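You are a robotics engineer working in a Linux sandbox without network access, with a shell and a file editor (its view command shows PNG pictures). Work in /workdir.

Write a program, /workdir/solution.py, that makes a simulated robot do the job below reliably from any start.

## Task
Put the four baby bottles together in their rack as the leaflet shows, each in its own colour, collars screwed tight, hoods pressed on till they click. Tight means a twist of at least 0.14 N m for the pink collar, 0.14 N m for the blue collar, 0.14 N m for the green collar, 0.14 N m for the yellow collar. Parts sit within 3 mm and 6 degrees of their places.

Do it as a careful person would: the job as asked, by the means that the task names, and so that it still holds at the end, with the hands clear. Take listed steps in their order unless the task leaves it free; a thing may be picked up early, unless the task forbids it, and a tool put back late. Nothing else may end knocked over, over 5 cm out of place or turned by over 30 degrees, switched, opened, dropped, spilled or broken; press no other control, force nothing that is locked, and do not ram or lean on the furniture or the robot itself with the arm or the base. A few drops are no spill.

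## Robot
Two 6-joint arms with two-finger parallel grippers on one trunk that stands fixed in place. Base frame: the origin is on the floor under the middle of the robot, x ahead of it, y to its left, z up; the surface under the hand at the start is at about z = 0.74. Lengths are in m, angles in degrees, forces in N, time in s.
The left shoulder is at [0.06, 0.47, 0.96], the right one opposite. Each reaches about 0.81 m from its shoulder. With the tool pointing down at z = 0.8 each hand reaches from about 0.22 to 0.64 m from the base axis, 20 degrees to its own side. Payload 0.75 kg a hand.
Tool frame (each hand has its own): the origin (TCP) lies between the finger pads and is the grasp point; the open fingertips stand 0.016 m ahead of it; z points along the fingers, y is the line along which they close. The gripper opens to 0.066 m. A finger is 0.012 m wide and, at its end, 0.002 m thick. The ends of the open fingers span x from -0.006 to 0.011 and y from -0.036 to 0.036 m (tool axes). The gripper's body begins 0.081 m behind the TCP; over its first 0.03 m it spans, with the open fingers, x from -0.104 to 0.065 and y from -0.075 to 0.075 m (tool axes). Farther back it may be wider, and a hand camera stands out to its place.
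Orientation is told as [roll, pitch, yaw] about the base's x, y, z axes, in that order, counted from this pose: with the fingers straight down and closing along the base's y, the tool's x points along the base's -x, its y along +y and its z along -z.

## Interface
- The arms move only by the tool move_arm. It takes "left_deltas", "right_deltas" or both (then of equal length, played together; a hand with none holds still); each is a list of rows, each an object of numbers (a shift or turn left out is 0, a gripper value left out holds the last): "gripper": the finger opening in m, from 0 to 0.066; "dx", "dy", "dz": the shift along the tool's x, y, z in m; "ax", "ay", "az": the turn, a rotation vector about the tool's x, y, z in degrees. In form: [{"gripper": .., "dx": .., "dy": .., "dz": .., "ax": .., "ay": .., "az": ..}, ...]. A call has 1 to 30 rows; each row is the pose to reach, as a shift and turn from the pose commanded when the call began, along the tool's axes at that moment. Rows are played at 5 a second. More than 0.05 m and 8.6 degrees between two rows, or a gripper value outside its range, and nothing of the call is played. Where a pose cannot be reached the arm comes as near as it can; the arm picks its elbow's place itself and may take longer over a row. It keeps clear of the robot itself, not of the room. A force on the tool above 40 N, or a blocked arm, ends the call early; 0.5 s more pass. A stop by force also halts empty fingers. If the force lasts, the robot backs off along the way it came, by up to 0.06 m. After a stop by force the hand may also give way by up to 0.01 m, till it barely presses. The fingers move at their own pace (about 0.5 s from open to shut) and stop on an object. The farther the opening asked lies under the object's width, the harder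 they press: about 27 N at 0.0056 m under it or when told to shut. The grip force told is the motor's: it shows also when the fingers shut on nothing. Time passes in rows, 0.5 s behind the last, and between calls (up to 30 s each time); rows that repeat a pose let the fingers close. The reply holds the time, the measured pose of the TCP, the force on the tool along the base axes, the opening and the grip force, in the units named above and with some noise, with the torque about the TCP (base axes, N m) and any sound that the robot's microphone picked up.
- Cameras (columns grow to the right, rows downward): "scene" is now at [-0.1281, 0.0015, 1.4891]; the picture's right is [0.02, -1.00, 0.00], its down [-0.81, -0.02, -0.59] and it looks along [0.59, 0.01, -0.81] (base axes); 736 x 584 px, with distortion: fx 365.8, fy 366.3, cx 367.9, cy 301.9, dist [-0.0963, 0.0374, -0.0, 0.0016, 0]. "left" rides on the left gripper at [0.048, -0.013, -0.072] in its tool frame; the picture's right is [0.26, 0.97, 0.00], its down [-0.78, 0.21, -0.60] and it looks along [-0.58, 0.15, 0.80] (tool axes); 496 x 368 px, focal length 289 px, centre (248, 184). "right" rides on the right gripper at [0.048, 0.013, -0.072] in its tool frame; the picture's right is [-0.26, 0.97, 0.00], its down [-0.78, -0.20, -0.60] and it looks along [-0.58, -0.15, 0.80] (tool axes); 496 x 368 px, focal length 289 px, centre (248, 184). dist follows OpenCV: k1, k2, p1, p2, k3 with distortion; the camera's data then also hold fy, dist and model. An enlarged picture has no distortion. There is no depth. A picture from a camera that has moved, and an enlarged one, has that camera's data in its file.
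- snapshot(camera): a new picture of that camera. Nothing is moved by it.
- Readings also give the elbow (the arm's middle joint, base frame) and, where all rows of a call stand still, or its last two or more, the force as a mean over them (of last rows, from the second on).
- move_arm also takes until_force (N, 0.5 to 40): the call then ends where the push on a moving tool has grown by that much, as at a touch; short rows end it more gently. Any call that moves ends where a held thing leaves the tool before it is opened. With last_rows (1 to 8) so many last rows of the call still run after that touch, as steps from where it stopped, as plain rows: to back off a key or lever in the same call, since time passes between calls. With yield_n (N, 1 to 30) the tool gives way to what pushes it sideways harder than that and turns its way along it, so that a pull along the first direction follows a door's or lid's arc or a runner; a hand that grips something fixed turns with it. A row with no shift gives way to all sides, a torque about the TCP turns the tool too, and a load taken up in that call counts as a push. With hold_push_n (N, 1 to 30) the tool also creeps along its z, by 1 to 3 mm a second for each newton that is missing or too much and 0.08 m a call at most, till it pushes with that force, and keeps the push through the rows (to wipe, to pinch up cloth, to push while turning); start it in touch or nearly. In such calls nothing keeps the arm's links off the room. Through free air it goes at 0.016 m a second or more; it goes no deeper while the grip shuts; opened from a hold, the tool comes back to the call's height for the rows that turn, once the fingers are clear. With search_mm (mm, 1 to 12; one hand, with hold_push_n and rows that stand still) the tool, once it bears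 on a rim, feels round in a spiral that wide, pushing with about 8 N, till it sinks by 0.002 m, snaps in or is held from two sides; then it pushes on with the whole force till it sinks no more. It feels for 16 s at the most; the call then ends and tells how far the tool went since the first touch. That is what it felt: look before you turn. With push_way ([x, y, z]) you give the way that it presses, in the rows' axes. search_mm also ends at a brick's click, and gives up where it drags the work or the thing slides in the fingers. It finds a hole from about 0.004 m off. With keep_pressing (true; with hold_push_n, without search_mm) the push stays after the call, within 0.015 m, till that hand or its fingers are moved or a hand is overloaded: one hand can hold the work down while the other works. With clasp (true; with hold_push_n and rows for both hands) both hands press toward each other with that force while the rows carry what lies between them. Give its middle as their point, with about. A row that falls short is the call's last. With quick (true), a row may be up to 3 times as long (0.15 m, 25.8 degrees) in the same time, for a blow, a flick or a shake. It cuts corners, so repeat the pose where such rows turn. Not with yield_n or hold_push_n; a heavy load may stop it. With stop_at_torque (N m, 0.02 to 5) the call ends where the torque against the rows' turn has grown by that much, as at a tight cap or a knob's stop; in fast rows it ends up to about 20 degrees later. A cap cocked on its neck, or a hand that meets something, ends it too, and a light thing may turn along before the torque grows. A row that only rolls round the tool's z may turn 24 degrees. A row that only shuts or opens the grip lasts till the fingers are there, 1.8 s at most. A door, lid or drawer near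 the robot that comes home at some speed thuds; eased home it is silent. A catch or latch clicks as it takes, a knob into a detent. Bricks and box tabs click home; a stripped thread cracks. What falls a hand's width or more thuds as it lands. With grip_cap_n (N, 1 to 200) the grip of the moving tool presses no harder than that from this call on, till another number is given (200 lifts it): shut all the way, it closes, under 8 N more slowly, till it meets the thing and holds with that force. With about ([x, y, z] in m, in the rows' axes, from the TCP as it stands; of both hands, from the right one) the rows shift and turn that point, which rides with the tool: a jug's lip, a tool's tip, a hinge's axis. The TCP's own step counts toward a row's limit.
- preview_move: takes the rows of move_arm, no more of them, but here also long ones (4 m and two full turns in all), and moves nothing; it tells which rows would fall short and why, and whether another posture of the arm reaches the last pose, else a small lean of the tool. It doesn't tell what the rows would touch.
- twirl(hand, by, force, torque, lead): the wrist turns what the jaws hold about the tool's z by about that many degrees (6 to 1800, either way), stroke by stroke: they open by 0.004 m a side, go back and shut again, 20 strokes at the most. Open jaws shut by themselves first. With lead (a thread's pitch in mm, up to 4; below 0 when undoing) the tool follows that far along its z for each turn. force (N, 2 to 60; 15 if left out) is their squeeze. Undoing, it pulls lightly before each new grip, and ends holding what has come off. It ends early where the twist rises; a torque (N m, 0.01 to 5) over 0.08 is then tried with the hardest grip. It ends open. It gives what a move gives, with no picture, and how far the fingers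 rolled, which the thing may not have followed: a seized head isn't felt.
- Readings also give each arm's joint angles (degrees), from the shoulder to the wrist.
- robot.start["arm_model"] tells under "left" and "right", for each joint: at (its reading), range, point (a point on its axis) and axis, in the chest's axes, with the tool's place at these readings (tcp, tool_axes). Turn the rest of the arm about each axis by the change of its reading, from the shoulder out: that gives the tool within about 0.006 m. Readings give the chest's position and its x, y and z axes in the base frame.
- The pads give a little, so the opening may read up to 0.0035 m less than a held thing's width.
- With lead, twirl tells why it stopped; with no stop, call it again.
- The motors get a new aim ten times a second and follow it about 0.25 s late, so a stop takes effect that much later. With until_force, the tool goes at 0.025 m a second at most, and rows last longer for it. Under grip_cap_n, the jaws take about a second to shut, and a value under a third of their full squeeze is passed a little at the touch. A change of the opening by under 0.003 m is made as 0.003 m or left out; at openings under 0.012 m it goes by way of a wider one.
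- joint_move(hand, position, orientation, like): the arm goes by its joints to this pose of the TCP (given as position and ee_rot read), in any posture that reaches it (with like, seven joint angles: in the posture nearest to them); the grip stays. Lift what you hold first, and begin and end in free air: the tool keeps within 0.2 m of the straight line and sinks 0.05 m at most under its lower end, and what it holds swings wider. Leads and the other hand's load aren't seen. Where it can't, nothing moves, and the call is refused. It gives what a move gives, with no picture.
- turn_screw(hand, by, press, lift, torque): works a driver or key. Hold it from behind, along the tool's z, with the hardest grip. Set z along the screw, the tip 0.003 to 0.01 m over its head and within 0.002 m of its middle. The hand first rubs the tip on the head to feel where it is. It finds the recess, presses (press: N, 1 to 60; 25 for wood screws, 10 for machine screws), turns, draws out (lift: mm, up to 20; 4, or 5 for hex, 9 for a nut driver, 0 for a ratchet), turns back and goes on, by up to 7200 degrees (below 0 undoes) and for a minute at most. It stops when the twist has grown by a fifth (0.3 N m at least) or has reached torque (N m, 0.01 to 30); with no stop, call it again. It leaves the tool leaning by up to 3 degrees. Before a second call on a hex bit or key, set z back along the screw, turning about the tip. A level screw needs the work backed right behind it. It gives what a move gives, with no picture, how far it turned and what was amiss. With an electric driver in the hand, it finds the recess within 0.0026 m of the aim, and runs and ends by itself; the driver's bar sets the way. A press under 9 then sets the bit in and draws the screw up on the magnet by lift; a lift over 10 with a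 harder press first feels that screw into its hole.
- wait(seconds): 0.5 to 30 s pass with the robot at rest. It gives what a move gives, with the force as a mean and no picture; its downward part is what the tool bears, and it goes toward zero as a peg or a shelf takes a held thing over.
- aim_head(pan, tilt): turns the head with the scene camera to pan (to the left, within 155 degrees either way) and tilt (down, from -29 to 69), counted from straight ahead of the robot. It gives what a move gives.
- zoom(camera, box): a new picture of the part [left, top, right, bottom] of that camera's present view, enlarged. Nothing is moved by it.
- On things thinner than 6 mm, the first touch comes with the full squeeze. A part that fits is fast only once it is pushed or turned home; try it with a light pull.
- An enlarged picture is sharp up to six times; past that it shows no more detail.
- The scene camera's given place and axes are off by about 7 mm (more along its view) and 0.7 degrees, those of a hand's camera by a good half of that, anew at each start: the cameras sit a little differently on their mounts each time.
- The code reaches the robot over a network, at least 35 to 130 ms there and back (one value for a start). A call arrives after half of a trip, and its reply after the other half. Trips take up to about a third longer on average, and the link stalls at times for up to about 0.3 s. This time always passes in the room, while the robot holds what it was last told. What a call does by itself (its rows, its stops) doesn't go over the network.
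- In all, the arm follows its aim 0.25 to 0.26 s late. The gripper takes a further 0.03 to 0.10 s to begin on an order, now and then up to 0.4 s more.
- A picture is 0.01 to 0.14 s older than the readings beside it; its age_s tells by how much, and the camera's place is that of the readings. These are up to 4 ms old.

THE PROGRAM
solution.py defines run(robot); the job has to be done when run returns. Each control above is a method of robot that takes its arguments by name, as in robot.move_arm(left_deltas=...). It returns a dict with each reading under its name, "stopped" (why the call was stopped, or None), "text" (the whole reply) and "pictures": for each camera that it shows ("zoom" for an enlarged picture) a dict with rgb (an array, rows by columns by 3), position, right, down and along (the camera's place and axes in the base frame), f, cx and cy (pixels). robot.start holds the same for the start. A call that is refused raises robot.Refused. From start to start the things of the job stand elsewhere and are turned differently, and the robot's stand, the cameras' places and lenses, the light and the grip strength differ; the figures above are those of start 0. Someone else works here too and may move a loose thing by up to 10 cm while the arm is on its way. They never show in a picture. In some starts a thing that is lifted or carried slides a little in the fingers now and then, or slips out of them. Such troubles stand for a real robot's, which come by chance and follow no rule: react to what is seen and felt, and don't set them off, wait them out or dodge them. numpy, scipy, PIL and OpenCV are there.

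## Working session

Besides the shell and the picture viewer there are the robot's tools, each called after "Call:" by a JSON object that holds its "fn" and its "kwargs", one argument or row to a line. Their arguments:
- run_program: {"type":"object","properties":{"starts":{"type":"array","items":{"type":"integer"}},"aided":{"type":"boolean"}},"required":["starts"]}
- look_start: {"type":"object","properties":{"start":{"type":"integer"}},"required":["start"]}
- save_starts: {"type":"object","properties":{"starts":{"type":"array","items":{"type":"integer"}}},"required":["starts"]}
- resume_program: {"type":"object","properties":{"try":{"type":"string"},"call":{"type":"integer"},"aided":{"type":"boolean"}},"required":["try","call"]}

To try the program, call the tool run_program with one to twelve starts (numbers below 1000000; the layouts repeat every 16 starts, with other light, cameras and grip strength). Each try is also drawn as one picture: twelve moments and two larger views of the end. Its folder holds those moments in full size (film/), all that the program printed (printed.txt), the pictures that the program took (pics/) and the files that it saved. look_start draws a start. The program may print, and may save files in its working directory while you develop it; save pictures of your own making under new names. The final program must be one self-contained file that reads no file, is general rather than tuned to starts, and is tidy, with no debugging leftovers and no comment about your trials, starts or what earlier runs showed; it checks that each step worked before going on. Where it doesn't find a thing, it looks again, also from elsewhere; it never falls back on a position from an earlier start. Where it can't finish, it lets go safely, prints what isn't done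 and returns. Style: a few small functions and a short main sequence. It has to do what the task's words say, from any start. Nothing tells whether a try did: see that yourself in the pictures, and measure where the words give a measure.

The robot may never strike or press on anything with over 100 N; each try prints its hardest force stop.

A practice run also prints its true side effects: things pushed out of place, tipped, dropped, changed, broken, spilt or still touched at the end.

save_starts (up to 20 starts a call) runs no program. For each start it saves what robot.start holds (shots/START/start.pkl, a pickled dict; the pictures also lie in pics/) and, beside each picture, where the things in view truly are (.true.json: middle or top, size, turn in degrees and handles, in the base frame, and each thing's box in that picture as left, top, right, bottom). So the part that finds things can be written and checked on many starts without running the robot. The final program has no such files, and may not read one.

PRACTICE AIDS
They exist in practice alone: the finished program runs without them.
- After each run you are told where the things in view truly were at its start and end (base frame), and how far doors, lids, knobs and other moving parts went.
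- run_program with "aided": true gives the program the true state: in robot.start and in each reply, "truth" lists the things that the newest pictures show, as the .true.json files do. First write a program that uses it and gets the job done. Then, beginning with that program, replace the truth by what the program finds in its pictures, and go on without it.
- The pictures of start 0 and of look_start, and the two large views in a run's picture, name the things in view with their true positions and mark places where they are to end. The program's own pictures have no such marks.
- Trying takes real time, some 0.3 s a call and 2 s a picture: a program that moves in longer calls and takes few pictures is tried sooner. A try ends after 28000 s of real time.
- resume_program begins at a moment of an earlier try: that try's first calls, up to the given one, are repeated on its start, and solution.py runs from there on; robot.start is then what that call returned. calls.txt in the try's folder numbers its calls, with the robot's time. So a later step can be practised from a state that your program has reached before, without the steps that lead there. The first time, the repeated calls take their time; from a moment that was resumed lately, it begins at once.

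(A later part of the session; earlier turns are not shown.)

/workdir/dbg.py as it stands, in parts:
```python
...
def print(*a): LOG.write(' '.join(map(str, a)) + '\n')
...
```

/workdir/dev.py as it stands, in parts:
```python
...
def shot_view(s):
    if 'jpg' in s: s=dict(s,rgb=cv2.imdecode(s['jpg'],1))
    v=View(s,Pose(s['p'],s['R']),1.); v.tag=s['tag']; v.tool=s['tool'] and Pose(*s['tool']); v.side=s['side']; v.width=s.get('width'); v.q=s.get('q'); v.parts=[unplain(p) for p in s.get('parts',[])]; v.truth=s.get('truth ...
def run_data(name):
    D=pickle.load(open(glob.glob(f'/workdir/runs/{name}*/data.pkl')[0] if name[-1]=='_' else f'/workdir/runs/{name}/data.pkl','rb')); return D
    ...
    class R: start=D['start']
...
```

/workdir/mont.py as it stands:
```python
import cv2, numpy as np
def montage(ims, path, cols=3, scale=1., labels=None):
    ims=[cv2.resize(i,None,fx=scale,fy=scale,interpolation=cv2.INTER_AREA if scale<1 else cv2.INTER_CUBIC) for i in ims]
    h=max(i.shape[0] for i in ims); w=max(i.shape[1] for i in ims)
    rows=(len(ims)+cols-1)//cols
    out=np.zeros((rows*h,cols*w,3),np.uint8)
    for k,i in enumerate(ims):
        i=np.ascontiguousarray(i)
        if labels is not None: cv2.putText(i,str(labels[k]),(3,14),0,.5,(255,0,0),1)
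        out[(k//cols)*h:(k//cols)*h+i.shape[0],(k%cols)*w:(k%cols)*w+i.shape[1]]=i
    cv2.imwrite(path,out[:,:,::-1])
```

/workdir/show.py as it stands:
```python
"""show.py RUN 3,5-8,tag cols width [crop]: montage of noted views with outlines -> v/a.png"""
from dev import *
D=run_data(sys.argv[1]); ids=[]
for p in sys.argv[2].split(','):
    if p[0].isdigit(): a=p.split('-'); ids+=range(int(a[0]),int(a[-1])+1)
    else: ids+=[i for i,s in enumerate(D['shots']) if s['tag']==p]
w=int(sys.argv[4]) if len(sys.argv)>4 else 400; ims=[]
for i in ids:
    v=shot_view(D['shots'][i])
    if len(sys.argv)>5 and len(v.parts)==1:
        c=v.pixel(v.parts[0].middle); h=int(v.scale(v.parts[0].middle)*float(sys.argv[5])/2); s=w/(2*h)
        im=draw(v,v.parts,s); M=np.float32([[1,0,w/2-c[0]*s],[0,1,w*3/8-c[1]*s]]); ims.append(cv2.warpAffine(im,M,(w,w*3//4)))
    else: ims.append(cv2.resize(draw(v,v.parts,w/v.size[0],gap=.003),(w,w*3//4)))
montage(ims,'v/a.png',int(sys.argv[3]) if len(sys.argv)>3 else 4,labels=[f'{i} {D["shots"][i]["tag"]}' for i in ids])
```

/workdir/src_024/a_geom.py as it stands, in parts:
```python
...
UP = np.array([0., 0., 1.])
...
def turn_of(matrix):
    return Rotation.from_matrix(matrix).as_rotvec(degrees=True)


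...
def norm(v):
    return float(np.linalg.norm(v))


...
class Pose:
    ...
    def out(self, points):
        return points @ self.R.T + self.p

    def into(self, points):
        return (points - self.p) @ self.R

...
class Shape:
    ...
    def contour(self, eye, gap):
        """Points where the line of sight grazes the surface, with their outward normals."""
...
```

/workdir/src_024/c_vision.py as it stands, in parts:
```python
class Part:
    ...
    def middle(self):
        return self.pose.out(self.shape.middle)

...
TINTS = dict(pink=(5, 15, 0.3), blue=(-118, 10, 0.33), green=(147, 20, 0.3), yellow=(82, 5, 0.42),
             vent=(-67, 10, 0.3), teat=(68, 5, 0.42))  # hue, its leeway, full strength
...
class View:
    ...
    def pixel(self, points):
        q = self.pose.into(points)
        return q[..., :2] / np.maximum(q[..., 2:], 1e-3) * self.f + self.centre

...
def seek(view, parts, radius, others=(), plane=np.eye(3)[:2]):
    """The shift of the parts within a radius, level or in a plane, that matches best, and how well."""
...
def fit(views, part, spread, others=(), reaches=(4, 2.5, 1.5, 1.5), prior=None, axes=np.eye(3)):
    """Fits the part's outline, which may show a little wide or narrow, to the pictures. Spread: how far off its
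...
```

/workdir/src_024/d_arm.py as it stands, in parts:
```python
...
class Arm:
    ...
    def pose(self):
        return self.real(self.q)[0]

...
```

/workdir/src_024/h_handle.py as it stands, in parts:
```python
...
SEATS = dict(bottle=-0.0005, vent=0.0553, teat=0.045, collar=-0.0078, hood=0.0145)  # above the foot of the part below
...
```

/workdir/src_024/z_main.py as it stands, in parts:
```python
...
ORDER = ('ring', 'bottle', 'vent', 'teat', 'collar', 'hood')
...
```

View /workdir/v/a.png

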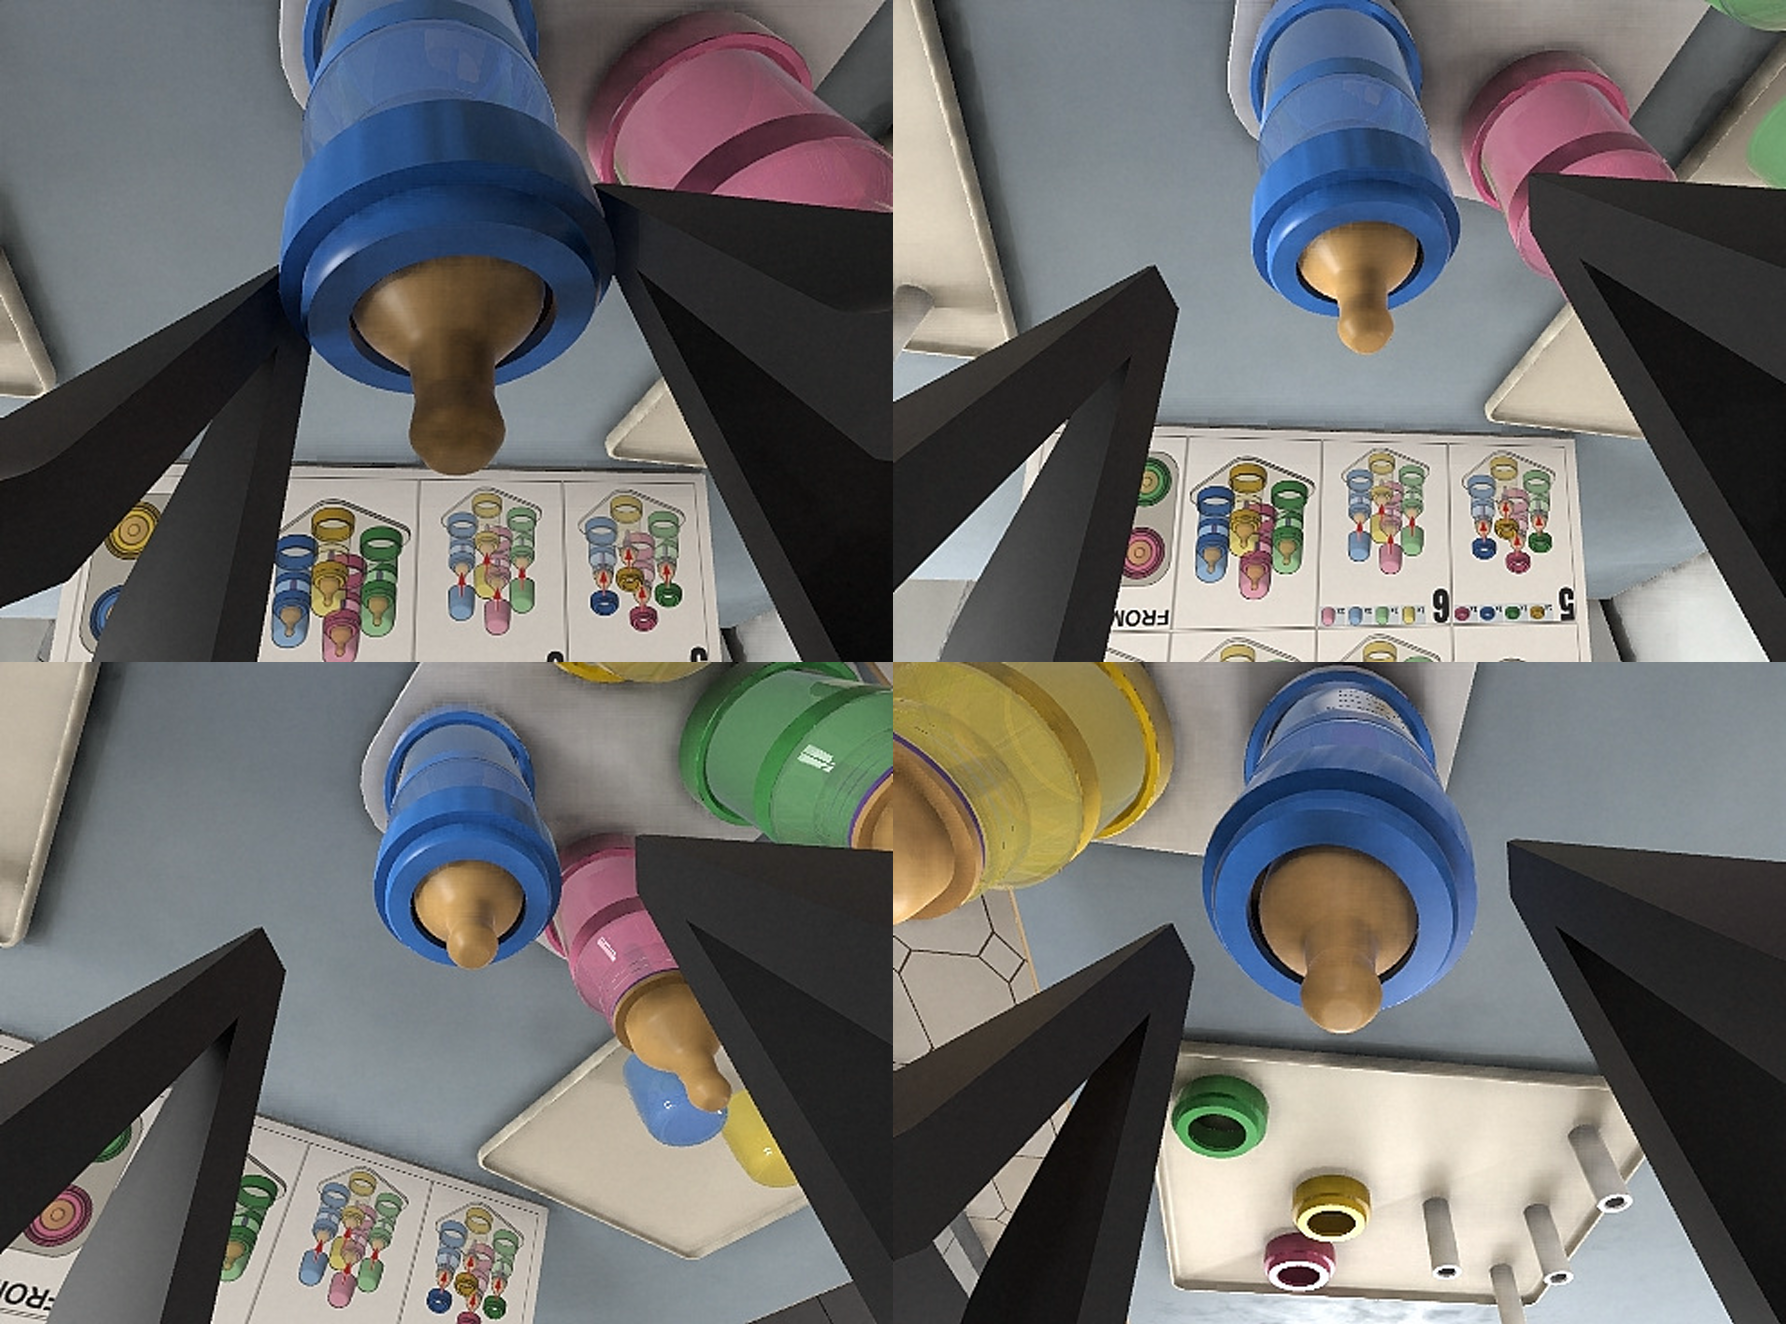

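```bash
cd /workdir && cat > t41.py <<'E'
from dev import *
for run in sorted(glob.glob('runs/024_*')):
    D=run_data(run[5:]); S=D['shots']
    for i,s in enumerate(S):
        if s['tag'] in('down','seat') and s['parts'][0][0]==sys.argv[1] and not (run.endswith('19') and i>140):
            v=shot_view(s); p=v.parts[0]
            oth=[Part('teat','teat',Pose(p.pose.p*[1,1,0]+UP*.849)),Part('bottle',p.colour,Pose(p.pose.p*[1,1,0]+UP*.749))]
            if sys.argv[1]=='hood': oth.append(Part('collar',p.colour,Pose(p.pose.p*[1,1,0]+UP*.8355)))
            if s['tag']=='down':
                _,s0,_=fit([v],p,[1,.4,1,.3,.4],oth,axes=p.pose.R)
                f,share,cov=fit([v],p,[2,.6,2,.6,6],oth,(5,3,2,1.5,1.5),p,p.pose.R)
                print(run[-2:],i,'down',round(s0,2),round(share,2),p.pose.R.T@(f.middle-p.middle)*1000,turn_of(f.pose.R@p.pose.R.T)@p.pose.R,round(f.pose.lean,1),end='  ')
            else:
                f,share,cov=fit([v],p,[3,3,3,8,8],oth,(4,3,2.5,1.5,1.5))
                print('seat',round(share,2),round(f.middle[2]*1000,1),round(f.pose.lean,1))
E
python3 t41.py collar; python3 t41.py hood; grep "^== collar" runs/024_start19/log.txt | head -3; python3 show.py 024_start19 43,44,46,52,56,59 3 620
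```

```text
19 138 down 0.78 0.83 [ 0.24 -0.14 -0.18] [-0.22  6.78  0.  ] 6.2  seat 0.99 854.0 10.5
20 125 down 0.88 0.89 [-0.57  0.02  0.07] [ 0.14 -0.64  0.  ] 0.7  seat 0.99 851.4 3.7
20 141 down 0.92 0.89 [ 0.04 -0.11 -1.02] [-0.19 -0.88  0.  ] 1.1  seat 1.0 851.3 2.8
20 152 down 0.77 0.84 [ 0.63 -0.18 -1.  ] [ 0.81 -0.15  0.  ] 0.6  seat 0.89 851.1 2.0
20 168 down 0.84 0.83 [ 0.14 -0.01 -0.92] [-0.08 -0.07 -0.  ] 0.2  seat 0.89 851.1 3.0
22 126 down 0.93 0.96 [-0.46  0.13 -0.06] [ 0.33 -0.18 -0.  ] 0.7  seat 1.0 851.8 1.7
22 137 down 0.88 0.82 [ 0.12 -0.14 -0.91] [-0.03 -1.05 -0.  ] 1.7  seat 0.99 850.4 1.9
22 148 down 0.78 0.77 [ 0.23 -0.08 -1.18] [-0.12 -0.51  0.  ] 0.6  seat 0.98 850.9 2.5
22 160 down 0.91 0.89 [ 0.58 -0.14 -1.31] [0.15 0.46 0.  ] 0.4  seat 0.98 850.5 0.8
46 125 down 0.08 0.24 [ 9.28 -1.15  3.37] [-0.03 -7.54  0.  ] 7.2  seat 0.99 852.5 18.2
seat 0.61 851.6 13.8
46 136 down 0.67 0.68 [ 2.18 -1.05 -1.76] [-0.83 -0.83  0.  ] 1.9  46 137 down 0.84 0.81 [-0.55 -0.1   2.25] [-0.13  0.82 -0.  ] 0.7  seat 0.93 854.5 6.4
46 151 down 0.94 0.92 [-0.34  0.18 -1.1 ] [ 0.12 -1.93  0.  ] 2.1  seat 0.98 851.6 4.3
46 162 down 0.77 0.74 [-0.03 -0.08 -0.81] [ 0.04 -0.82 -0.  ] 1.2  seat 0.85 850.0 1.9
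46 173 down 0.95 0.93 [ 0.54 -0.08 -1.06] [ 0.17 -0.28  0.  ] 0.6  seat 0.97 850.6 1.7
20 182 down 0.85 0.79 [ 0.39 -0.19 -0.42] [ 0.12  1.17 -0.  ] 1.4  seat 0.7 874.3 4.8
20 190 down 0.91 1.0 [-1.59 -0.45  0.38] [-0.57 -1.87  0.  ] 1.8  seat 0.89 874.4 1.5
20 198 down 0.9 0.91 [-0.48 -0.5   0.05] [ 0.25 -1.52 -0.  ] 1.5  seat 0.86 875.6 2.0
20 206 down 0.83 0.86 [-0.82 -0.13  0.05] [-0.02 -1.35 -0.  ] 1.4  seat 0.86 875.3 4.7
22 174 down 0.91 0.88 [-0.26  0.01  0.21] [-0.57  1.84  0.  ] 1.7  seat 0.8 874.3 3.2
22 182 down 0.96 0.97 [-0.59 -0.13  0.31] [-0.16  0.17 -0.  ] 0.2  seat 0.8 875.2 0.8
22 190 down 0.95 0.87 [ 0.48 -0.06  1.03] [ 0.03  3.09 -0.  ] 3.0  seat 0.87 874.8 0.8
22 198 down 0.76 0.75 [ 0.41 -0.12  0.47] [-0.1   0.75 -0.  ] 0.7  seat 0.76 874.4 1.4
46 189 down 0.86 0.82 [-0.55 -0.25  0.39] [-0.07 -0.79  0.  ] 0.6  seat 0.75 874.0 9.1
46 197 down 0.88 0.83 [-0.15 -0.1   0.12] [-0.18  1.9   0.  ] 1.8  seat 0.91 875.6 2.1
46 205 down 0.78 0.83 [-0.07 -0.42  0.46] [-0.38  1.94  0.  ] 2.0  seat 0.71 875.0 1.1
46 213 down 0.92 0.93 [-0.08 -0.26  0.13] [-0.44  0.51  0.  ] 0.8  seat 0.71 875.3 0.4
== collar t=574 call 485 cpu 47
== collar t=578 call 489 cpu 48
== collar t=610 call 514 cpu 52
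```

View /workdir/v/a.png

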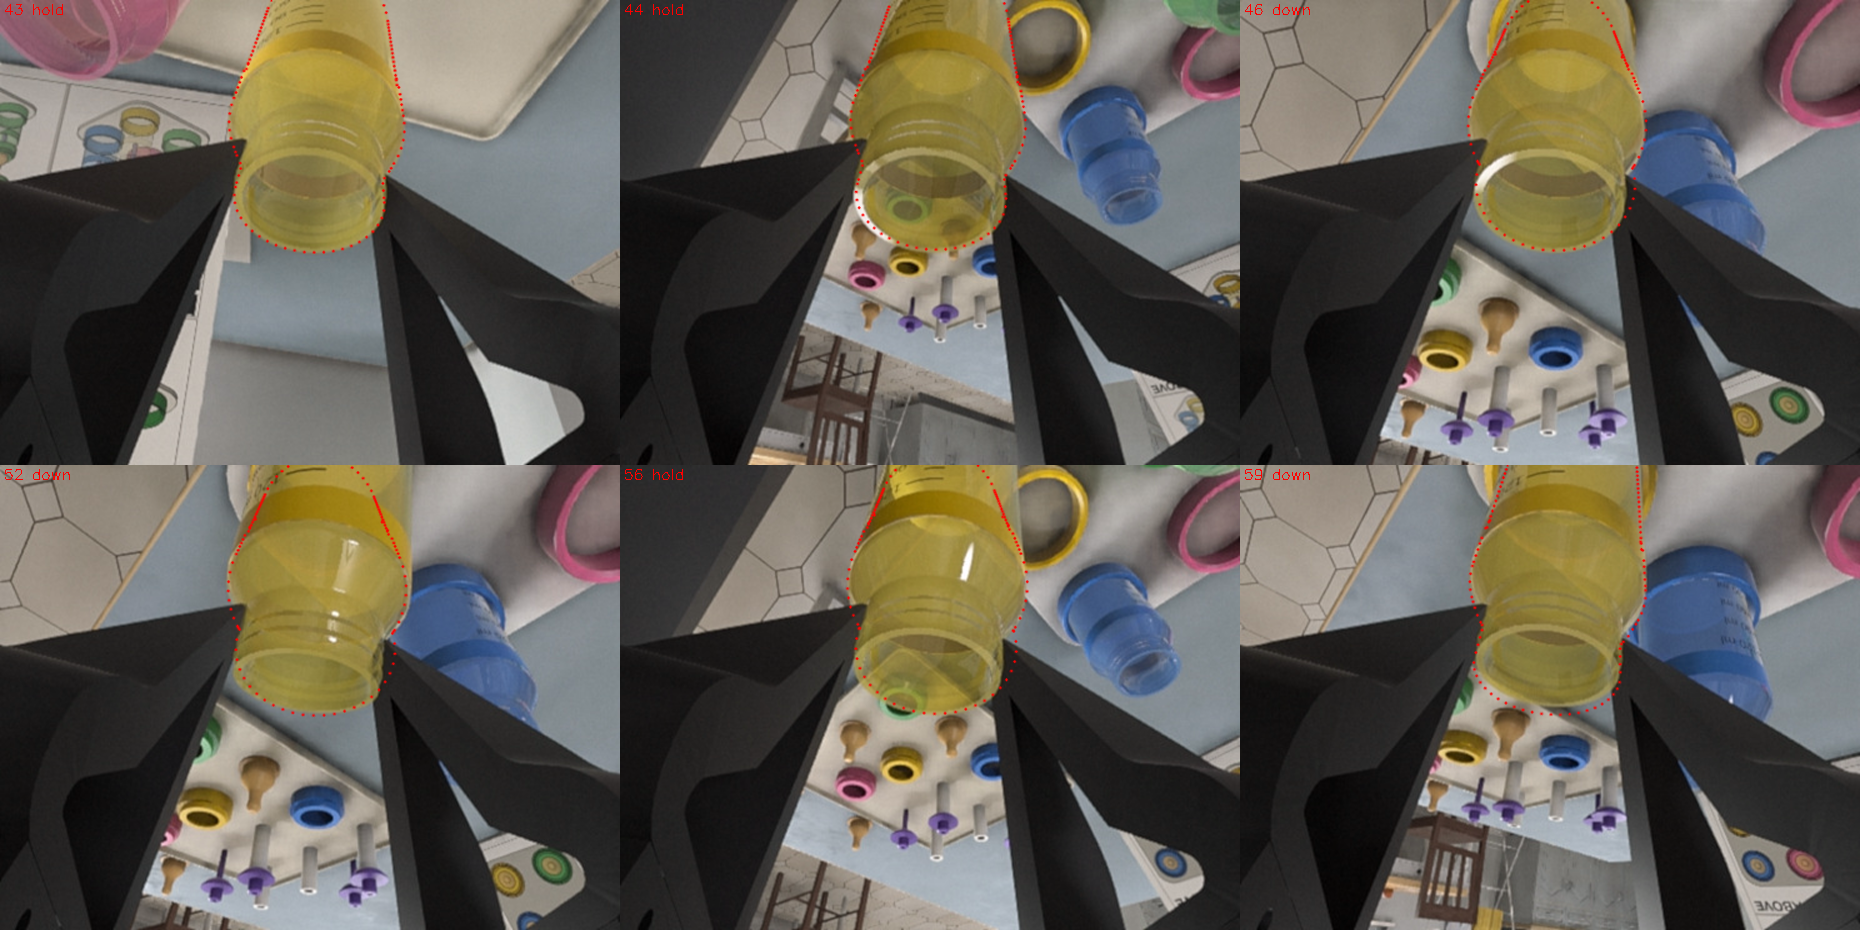

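```bash
cd /workdir && cat > t42.py <<'E'
from dev import *
def grain(v):
    g=np.log(v.smooth+12)
    gx,gy=cv2.Sobel(g,-1,1,0),cv2.Sobel(g,-1,0,1)
    z=((gx+1j*gy)**2).sum(2); z=z/(abs(z)+.03)
    return np.dstack([z.real,z.imag]).astype(np.float32)
for run in sorted(glob.glob('runs/024_*')):
    D=run_data(run[5:]); S=D['shots']; prev=None
    L={int(l.split('#')[1].split()[0]):l for l in open(run+'/log.txt') if ' hold ' in l and '#' in l}
    for i,s in enumerate(S):
        if s['tag']=='last': prev=None
        if s['tag']=='hold':
            v=shot_view(s)
            if prev is not None and prev.side==v.side:
                p=prev.parts[0]; pts,n=p.shape.contour(p.pose.into(prev.pose.p),.002)
                m=np.zeros(prev.clear.shape,np.uint8); cv2.fillConvexPoly(m,cv2.convexHull(prev.pixel(p.pose.out(pts+.0005*n)).astype(np.int32)),1)
                m=m*cv2.erode(prev.clear,np.ones((7,7)))
                a,b=grain(prev)*m[...,None],grain(v)
                c=cv2.matchTemplate(b,a[12:-12,12:-12],cv2.TM_CCORR)/np.sqrt((a**2).sum()*((b*m[...,None])**2).sum())
                k=np.unravel_index(c.argmax(),c.shape)
                l=L[i].split('hold')[1].strip()
                import re
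                nums=re.sub(r'\[.*?\]','',l).split()
                print(run[-2:],i,str(p),round(float(c[12,12]),2),round(float(c.max()),2),np.array(k)-12,nums[-3:-1],re.findall(r'\[.*?\]',l)[-1])
            prev=v
E
python3 t42.py
```

```text
19 30 green bottle 0.53 0.53 [0 0] ['0.82', '0.76'] [2.1 -3.8 -0.0]
19 37 blue bottle 0.61 0.61 [0 0] ['0.73', '0.79'] [-0.6 -4.4 0.0]
19 44 yellow bottle 0.58 0.58 [0 0] ['0.48', '0.71'] [-0.3 -9.5 0.0]
19 56 yellow bottle 0.32 0.32 [-1  0] ['0.6', '0.84'] [0.5 15.5 -0.0]
19 64 pink bottle 0.53 0.53 [0 0] ['0.83', '0.84'] [-0.057 0.018 -0.000]
19 74 vent 0.5 0.5 [0 0] ['0.88', '0.86'] [-0.127 0.166 0.000]
19 81 vent 0.48 0.48 [0 0] ['0.88', '0.89'] [-0.441 0.339 0.000]
19 88 vent 0.42 0.42 [0 0] ['0.94', '0.94'] [-0.174 -0.398 0.000]
19 95 vent 0.53 0.53 [0 0] ['0.96', '0.98'] [-0.808 -0.573 0.000]
19 105 teat 0.34 0.34 [0 0] ['0.95', '0.92'] [-0.265 1.120 0.000]
19 112 teat 0.39 0.39 [0 0] ['0.83', '0.79'] [0.283 1.109 0.000]
19 119 teat 0.67 0.67 [0 0] ['0.87', '0.87'] [0.195 0.770 0.000]
19 126 teat 0.55 0.55 [0 0] ['0.95', '0.96'] [-0.079 -0.764 0.000]
19 136 blue collar 0.64 0.64 [0 0] ['0.95', '0.96'] [0.157 0.508 -0.000]
19 155 blue collar 0.57 0.57 [0 0] ['0.34', '0.51'] [0.2 -15.3 0.0]
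19 167 blue collar 0.1 0.12 [-1  7] ['0.11', '0.13'] [-0.0 7.9 -0.0]
19 169 blue collar 0.77 0.77 [0 0] ['0.12', '0.15'] [-0.3 6.4 -0.0]
19 176 blue collar 0.32 0.47 [-6  0] ['0.56', '0.7'] [0.3 11.7 -0.0]
19 191 blue collar 0.65 0.65 [0 0] ['0.6', '0.57'] [0.0 4.4 -0.0]
19 203 blue collar 0.67 0.67 [0 0] ['0.61', '0.66'] [0.2 8.1 -0.0]
19 215 blue collar 0.68 0.68 [0 0] ['0.59', '0.6'] [0.2 9.6 -0.0]
19 226 blue collar 0.67 0.67 [0 0] ['0.54', '0.57'] [0.3 8.6 -0.0]
19 237 blue collar 0.68 0.68 [0 0] ['0.62', '0.62'] [0.1 9.7 -0.0]
20 30 yellow bottle 0.45 0.45 [0 0] ['0.74', '0.7'] [-1.1 -5.4 0.0]
20 37 green bottle 0.44 0.44 [0 0] ['0.85', '0.83'] [0.821 -0.795 0.000]
20 44 blue bottle 0.5 0.5 [0 0] ['0.83', '0.86'] [-0.5 -1.7 -0.0]
20 51 pink bottle 0.46 0.46 [0 0] ['0.93', '0.93'] [0.075 -0.235 0.000]
20 61 vent 0.66 0.66 [0 0] ['0.94', '0.95'] [0.123 -0.284 -0.000]
20 68 vent 0.49 0.49 [0 0] ['0.93', '0.98'] [-0.163 -0.567 -0.000]
20 75 vent 0.47 0.47 [0 0] ['1', '1'] [-0.130 -0.188 0.000]
20 82 vent 0.38 0.38 [0 0] ['0.8', '0.83'] [-0.7 -3.1 0.0]
20 92 teat 0.42 0.42 [0 0] ['1', '1'] [0.143 0.718 -0.000]
20 99 teat 0.39 0.39 [0 0] ['1', '1'] [-0.051 -0.488 0.000]
20 106 teat 0.84 0.84 [0 0] ['0.97', '0.95'] [-0.106 0.902 0.000]
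20 113 teat 0.46 0.46 [0 0] ['0.94', '0.95'] [-0.2 -2.4 -0.0]
20 123 yellow collar 0.56 0.56 [0 0] ['0.91', '0.91'] [0.071 0.668 -0.000]
20 139 blue collar 0.71 0.71 [0 0] ['0.96', '0.96'] [-0.174 0.626 0.000]
20 150 pink collar 0.17 0.32 [ -1 -10] ['0.67', '0.77'] [1.6 0.2 -0.0]
20 166 green collar 0.56 0.56 [0 0] ['0.94', '0.95'] [0.312 0.667 -0.000]
20 180 green hood 0.35 0.35 [0 0] ['0.84', '0.78'] [0.3 2.8 -0.0]
20 188 pink hood 0.36 0.36 [0 0] ['0.82', '0.92'] [0.5 4.7 -0.0]
20 196 yellow hood 0.44 0.44 [0 0] ['0.73', '0.73'] [0.643 -0.520 -0.000]
20 204 blue hood 0.38 0.38 [0 0] ['0.91', '0.91'] [-0.0 -2.8 0.0]
22 30 yellow bottle 0.6 0.6 [0 0] ['0.78', '0.75'] [0.240 0.247 -0.000]
22 37 blue bottle 0.6 0.6 [0 0] ['0.81', '0.85'] [-0.418 1.283 0.000]
22 44 pink bottle 0.58 0.58 [0 0] ['0.87', '0.9'] [0.251 0.221 0.000]
22 51 green bottle 0.52 0.52 [0 0] ['0.76', '0.66'] [1.0 -6.7 -0.0]
22 61 vent 0.54 0.54 [0 0] ['0.88', '0.97'] [-0.786 -0.289 0.000]
22 68 vent 0.64 0.64 [0 0] ['0.96', '0.97'] [-0.487 0.531 0.000]
22 75 vent 0.46 0.46 [0 0] ['0.91', '0.96'] [-0.2 2.0 0.0]
22 83 vent 0.56 0.56 [0 0] ['0.97', '0.96'] [-0.573 -0.134 0.000]
22 93 teat 0.41 0.41 [0 0] ['0.92', '0.81'] [-0.0 2.7 0.0]
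22 100 teat 0.43 0.43 [0 0] ['0.89', '0.91'] [0.2 2.1 0.0]
22 107 teat 0.7 0.7 [0 0] ['0.89', '0.88'] [0.4 1.5 -0.0]
22 114 teat 0.51 0.51 [0 0] ['0.94', '0.95'] [0.079 0.511 0.000]
22 124 yellow collar 0.6 0.6 [0 0] ['0.92', '0.94'] [0.149 1.012 0.000]
22 135 green collar 0.71 0.71 [0 0] ['0.89', '0.89'] [-0.053 0.734 -0.000]
22 146 blue collar 0.71 0.71 [0 0] ['0.95', '0.96'] [0.070 0.517 -0.000]
22 158 pink collar 0.6 0.6 [0 0] ['0.99', '0.99'] [-0.026 0.570 -0.000]
22 172 pink hood 0.51 0.51 [0 0] ['0.88', '0.88'] [0.180 -0.382 -0.000]
22 180 green hood 0.48 0.48 [0 0] ['0.96', '0.94'] [0.152 -0.001 -0.000]
22 188 yellow hood 0.56 0.56 [0 0] ['0.9', '0.91'] [-0.131 -0.726 0.000]
22 196 blue hood 0.49 0.49 [0 0] ['0.93', '0.94'] [-0.1 -4.0 0.0]
46 30 blue bottle 0.55 0.55 [0 0] ['0.69', '0.78'] [2.6 -0.8 0.0]
46 37 pink bottle 0.44 0.44 [0 0] ['0.86', '0.86'] [0.523 1.019 -0.000]
46 44 yellow bottle 0.52 0.52 [0 0] ['0.84', '0.82'] [0.646 -1.143 -0.000]
46 51 green bottle 0.42 0.42 [0 0] ['0.77', '0.71'] [0.4 -2.9 -0.0]
46 61 vent 0.68 0.68 [0 0] ['0.97', '0.97'] [-0.313 -0.781 0.000]
46 68 vent 0.47 0.47 [0 0] ['0.96', '0.91'] [-0.182 -0.427 -0.000]
46 75 vent 0.5 0.5 [0 0] ['0.97', '0.96'] [-0.456 -0.363 -0.000]
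46 82 vent 0.55 0.55 [0 0] ['0.91', '0.91'] [-0.172 -0.602 -0.000]
46 92 teat 0.72 0.72 [0 0] ['0.87', '0.91'] [0.857 0.850 -0.000]
46 99 teat 0.45 0.45 [0 0] ['0.98', '0.99'] [-0.224 -0.801 -0.000]
46 106 teat 0.52 0.52 [0 0] ['0.94', '0.96'] [0.020 -1.045 -0.000]
46 113 teat 0.41 0.41 [0 0] ['0.9', '0.91'] [0.007 -1.240 0.000]
46 123 green collar 0.67 0.67 [0 0] ['0.94', '0.94'] [0.063 0.138 0.000]
46 134 green collar 0.62 0.62 [0 0] ['0.58', '0.63'] [-0.6 -18.8 -0.0]
46 149 pink collar 0.58 0.58 [0 0] ['0.96', '0.99'] [0.141 0.636 0.000]
46 160 blue collar 0.7 0.7 [0 0] ['0.96', '0.97'] [0.072 0.531 0.000]
46 171 yellow collar 0.58 0.58 [0 0] ['0.99', '0.99'] [-0.013 0.101 0.000]
46 187 blue hood 0.42 0.42 [0 0] ['0.85', '0.55'] [0.9 -15.0 0.0]
46 195 pink hood 0.42 0.42 [0 0] ['0.76', '0.78'] [-0.010 -0.178 -0.000]
46 203 yellow hood 0.44 0.44 [0 0] ['0.89', '0.9'] [-0.2 2.7 -0.0]
46 211 green hood 0.37 0.37 [0 0] ['0.91', '0.93'] [-0.1 -1.9 0.0]
```

```bash
cd /workdir && cat > t43.py <<'E'
from dev import *
for run in sorted(glob.glob('runs/024_*')):
    D=run_data(run[5:]); S=D['shots']
    for i,s in enumerate(S):
        if s['tag']=='survey' and S[i-1]['tag']!='survey' and i>26:
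            v=shot_view(s); rings=[p for p in v.parts if p.kind=='ring']; out=[]
            for r in rings:
                st=[p for p in v.parts if norm((p.pose.p-r.pose.p)[:2])<.01]
                st.sort(key=lambda p:ORDER.index(p.kind)); top=st[-1]
                oth=[p for p in v.parts if p is not top]
                nxt=None
                if top.kind!='hood':
                    k=ORDER[len(st)]; nxt=Part(k,k if k in TINTS else r.colour,Pose(top.pose.p+UP*SEATS[k]))
                out.append(f'{r.colour[0]} {top.kind} {seek(v,[top],.004,oth)[1]:.2f}'+(f' ({seek(v,[nxt],.004,v.parts)[1]:.2f})' if nxt else ''))
            print(run[-2:],i,*out,sep='  ')
E
python3 t43.py; for f in runs/024_*/log.txt runs/021_*/log.txt; do python3 - $f <<'E'
import sys,re
prev=''
for l in open(sys.argv[1]):
    if ' hold ' in l and '#' in l:
        t=l.split('hold')[1].split('|')[0]; n=re.sub(r'\[.*?\]','',t).split()
        if float(n[-2])>float(n[-3])+.1 and '24_start19' not in sys.argv[1]: print(sys.argv[1][5:16],'FIRST' if 'shut' in prev else '',l.strip()[:170])
    prev=l
E
done
```

```text
19  53  g bottle 1.00 (0.00)  y ring 0.99 (0.18)  b bottle 1.00 (0.06)  p ring 0.97 (0.15)
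19  68  g bottle 1.00 (0.00)  y bottle 0.96 (0.01)  b bottle 0.91 (0.05)  p bottle 0.97 (0.06)
19  99  g vent 1.00 (0.00)  y vent 1.00 (0.15)  b vent 1.00 (0.00)  p vent 1.00 (0.00)
19  130  g teat 1.00 (0.20)  y teat 1.00 (0.40)  b teat 1.00 (0.13)  p teat 1.00 (0.13)
19  143  g teat 1.00 (0.20)  y teat 1.00 (0.42)  b collar 0.22 (0.05)  p teat 1.00 (0.16)
19  149  g teat 1.00 (0.22)  y teat 1.00 (0.41)  b teat 0.00 (0.19)  p teat 1.00 (0.13)
19  164  g teat 1.00 (0.20)  y teat 1.00 (0.40)  b teat 0.00 (0.24)  p teat 1.00 (0.16)
19  170  g teat 1.00 (0.22)  y teat 1.00 (0.41)  b teat 0.00 (0.17)  p teat 1.00 (0.15)
19  185  g teat 1.00 (0.19)  y teat 1.00 (0.41)  b collar 0.95 (0.33)  p teat 1.00 (0.16)
19  197  g teat 1.00 (0.20)  y teat 1.00 (0.40)  b collar 0.91 (0.30)  p teat 1.00 (0.16)
19  209  g teat 1.00 (0.20)  y teat 1.00 (0.42)  b collar 0.91 (0.29)  p teat 1.00 (0.16)
19  220  g teat 1.00 (0.19)  y teat 1.00 (0.41)  b collar 0.92 (0.34)  p teat 1.00 (0.16)
19  231  g teat 1.00 (0.20)  y teat 1.00 (0.41)  b collar 0.93 (0.30)  p teat 1.00 (0.14)
19  248  g teat 1.00 (0.15)  y teat 1.00 (0.40)  b collar 0.91 (0.30)  p teat 1.00 (0.13)
20  55  g bottle 1.00 (0.00)  p bottle 0.97 (0.05)  b bottle 0.94 (0.09)  y bottle 1.00 (0.00)
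20  86  g vent 1.00 (0.08)  p vent 1.00 (0.00)  b vent 1.00 (0.00)  y vent 1.00 (0.13)
20  117  g teat 1.00 (0.22)  p teat 1.00 (0.16)  b teat 0.88 (0.16)  y teat 0.93 (0.33)
20  133  g teat 1.00 (0.23)  p teat 1.00 (0.16)  b teat 0.91 (0.14)  y collar 1.00 (0.35)
20  160  g teat 1.00 (0.22)  p collar 0.97 (0.31)  b collar 0.93 (0.30)  y collar 1.00 (0.35)
20  174  g collar 1.00 (0.35)  p collar 0.96 (0.30)  b collar 0.93 (0.30)  y collar 1.00 (0.30)
20  209  g hood 1.00  p hood 1.00  b hood 0.97  y hood 1.00
22  55  g bottle 1.00 (0.00)  y bottle 1.00 (0.01)  b bottle 1.00 (0.04)  p bottle 0.95 (0.07)
22  87  g vent 1.00 (0.02)  y vent 1.00 (0.17)  b vent 1.00 (0.00)  p vent 1.00 (0.00)
22  118  g teat 1.00 (0.17)  y teat 1.00 (0.46)  b teat 1.00 (0.15)  p teat 1.00 (0.16)
22  166  g collar 0.94 (0.29)  y collar 1.00 (0.31)  b collar 0.90 (0.29)  p collar 0.94 (0.27)
22  201  g hood 1.00  y hood 1.00  b hood 0.97  p hood 1.00
46  55  b bottle 1.00 (0.05)  p bottle 1.00 (0.00)  g bottle 1.00 (0.00)  y bottle 1.00 (0.00)
46  86  b vent 1.00 (0.67)  p vent 1.00 (0.02)  g vent 1.00 (0.00)  y vent 1.00 (0.10)
46  117  b teat 1.00 (0.19)  p teat 1.00 (0.16)  g teat 0.99 (0.15)  y teat 1.00 (0.47)
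46  128  b teat 1.00 (0.19)  p teat 1.00 (0.16)  g collar 0.79 (0.09)  y teat 1.00 (0.48)
46  181  b collar 1.00 (0.27)  p collar 0.96 (0.35)  g collar 0.94 (0.21)  y collar 1.00 (0.24)
46  216  b hood 1.00  p hood 1.00  g hood 1.00  y hood 1.00
024_start20  1164s c860 #188 hold pink hood 0.82 [-0.144 -0.049 0.114] 0.92 [-1.080 0.332 0.005] [0.5 4.7 -0.0] 0.0502
021_start17 FIRST 266s c193 #60 hold vent 0.79 [0.364 -0.651 -0.126] 0.91 [0.509 -1.243 -0.708] [-1.087 0.759 -0.000] 0.0135  | T d=[0.3 1.6 0.2] tilt 1
021_start21 FIRST 991s c701 #145 hold green collar 0.83 [-1.291 0.015 1.258] 0.97 [-1.9 0.1 1.9] [-0.040 -0.306 -0.000] 0.052
021_start25 FIRST 188s c137 #43 hold blue bottle 0.73 [-0.728 0.404 -0.373] 0.89 [-3.8 0.5 -0.6] [0.2 3.3 0.0] 0.0378  | T d=[1.6 -1.2 -1.7] tilt 0
021_start27 FIRST 287s c209 #61 hold vent 0.82 [-1.9 -1.5 -1.5] 0.92 [-1.9 -2.3 -1.2] [-2.2 -0.6 0.0] 0.0137  | T d=[-3.4 -1.8 1.4] tilt 70
```

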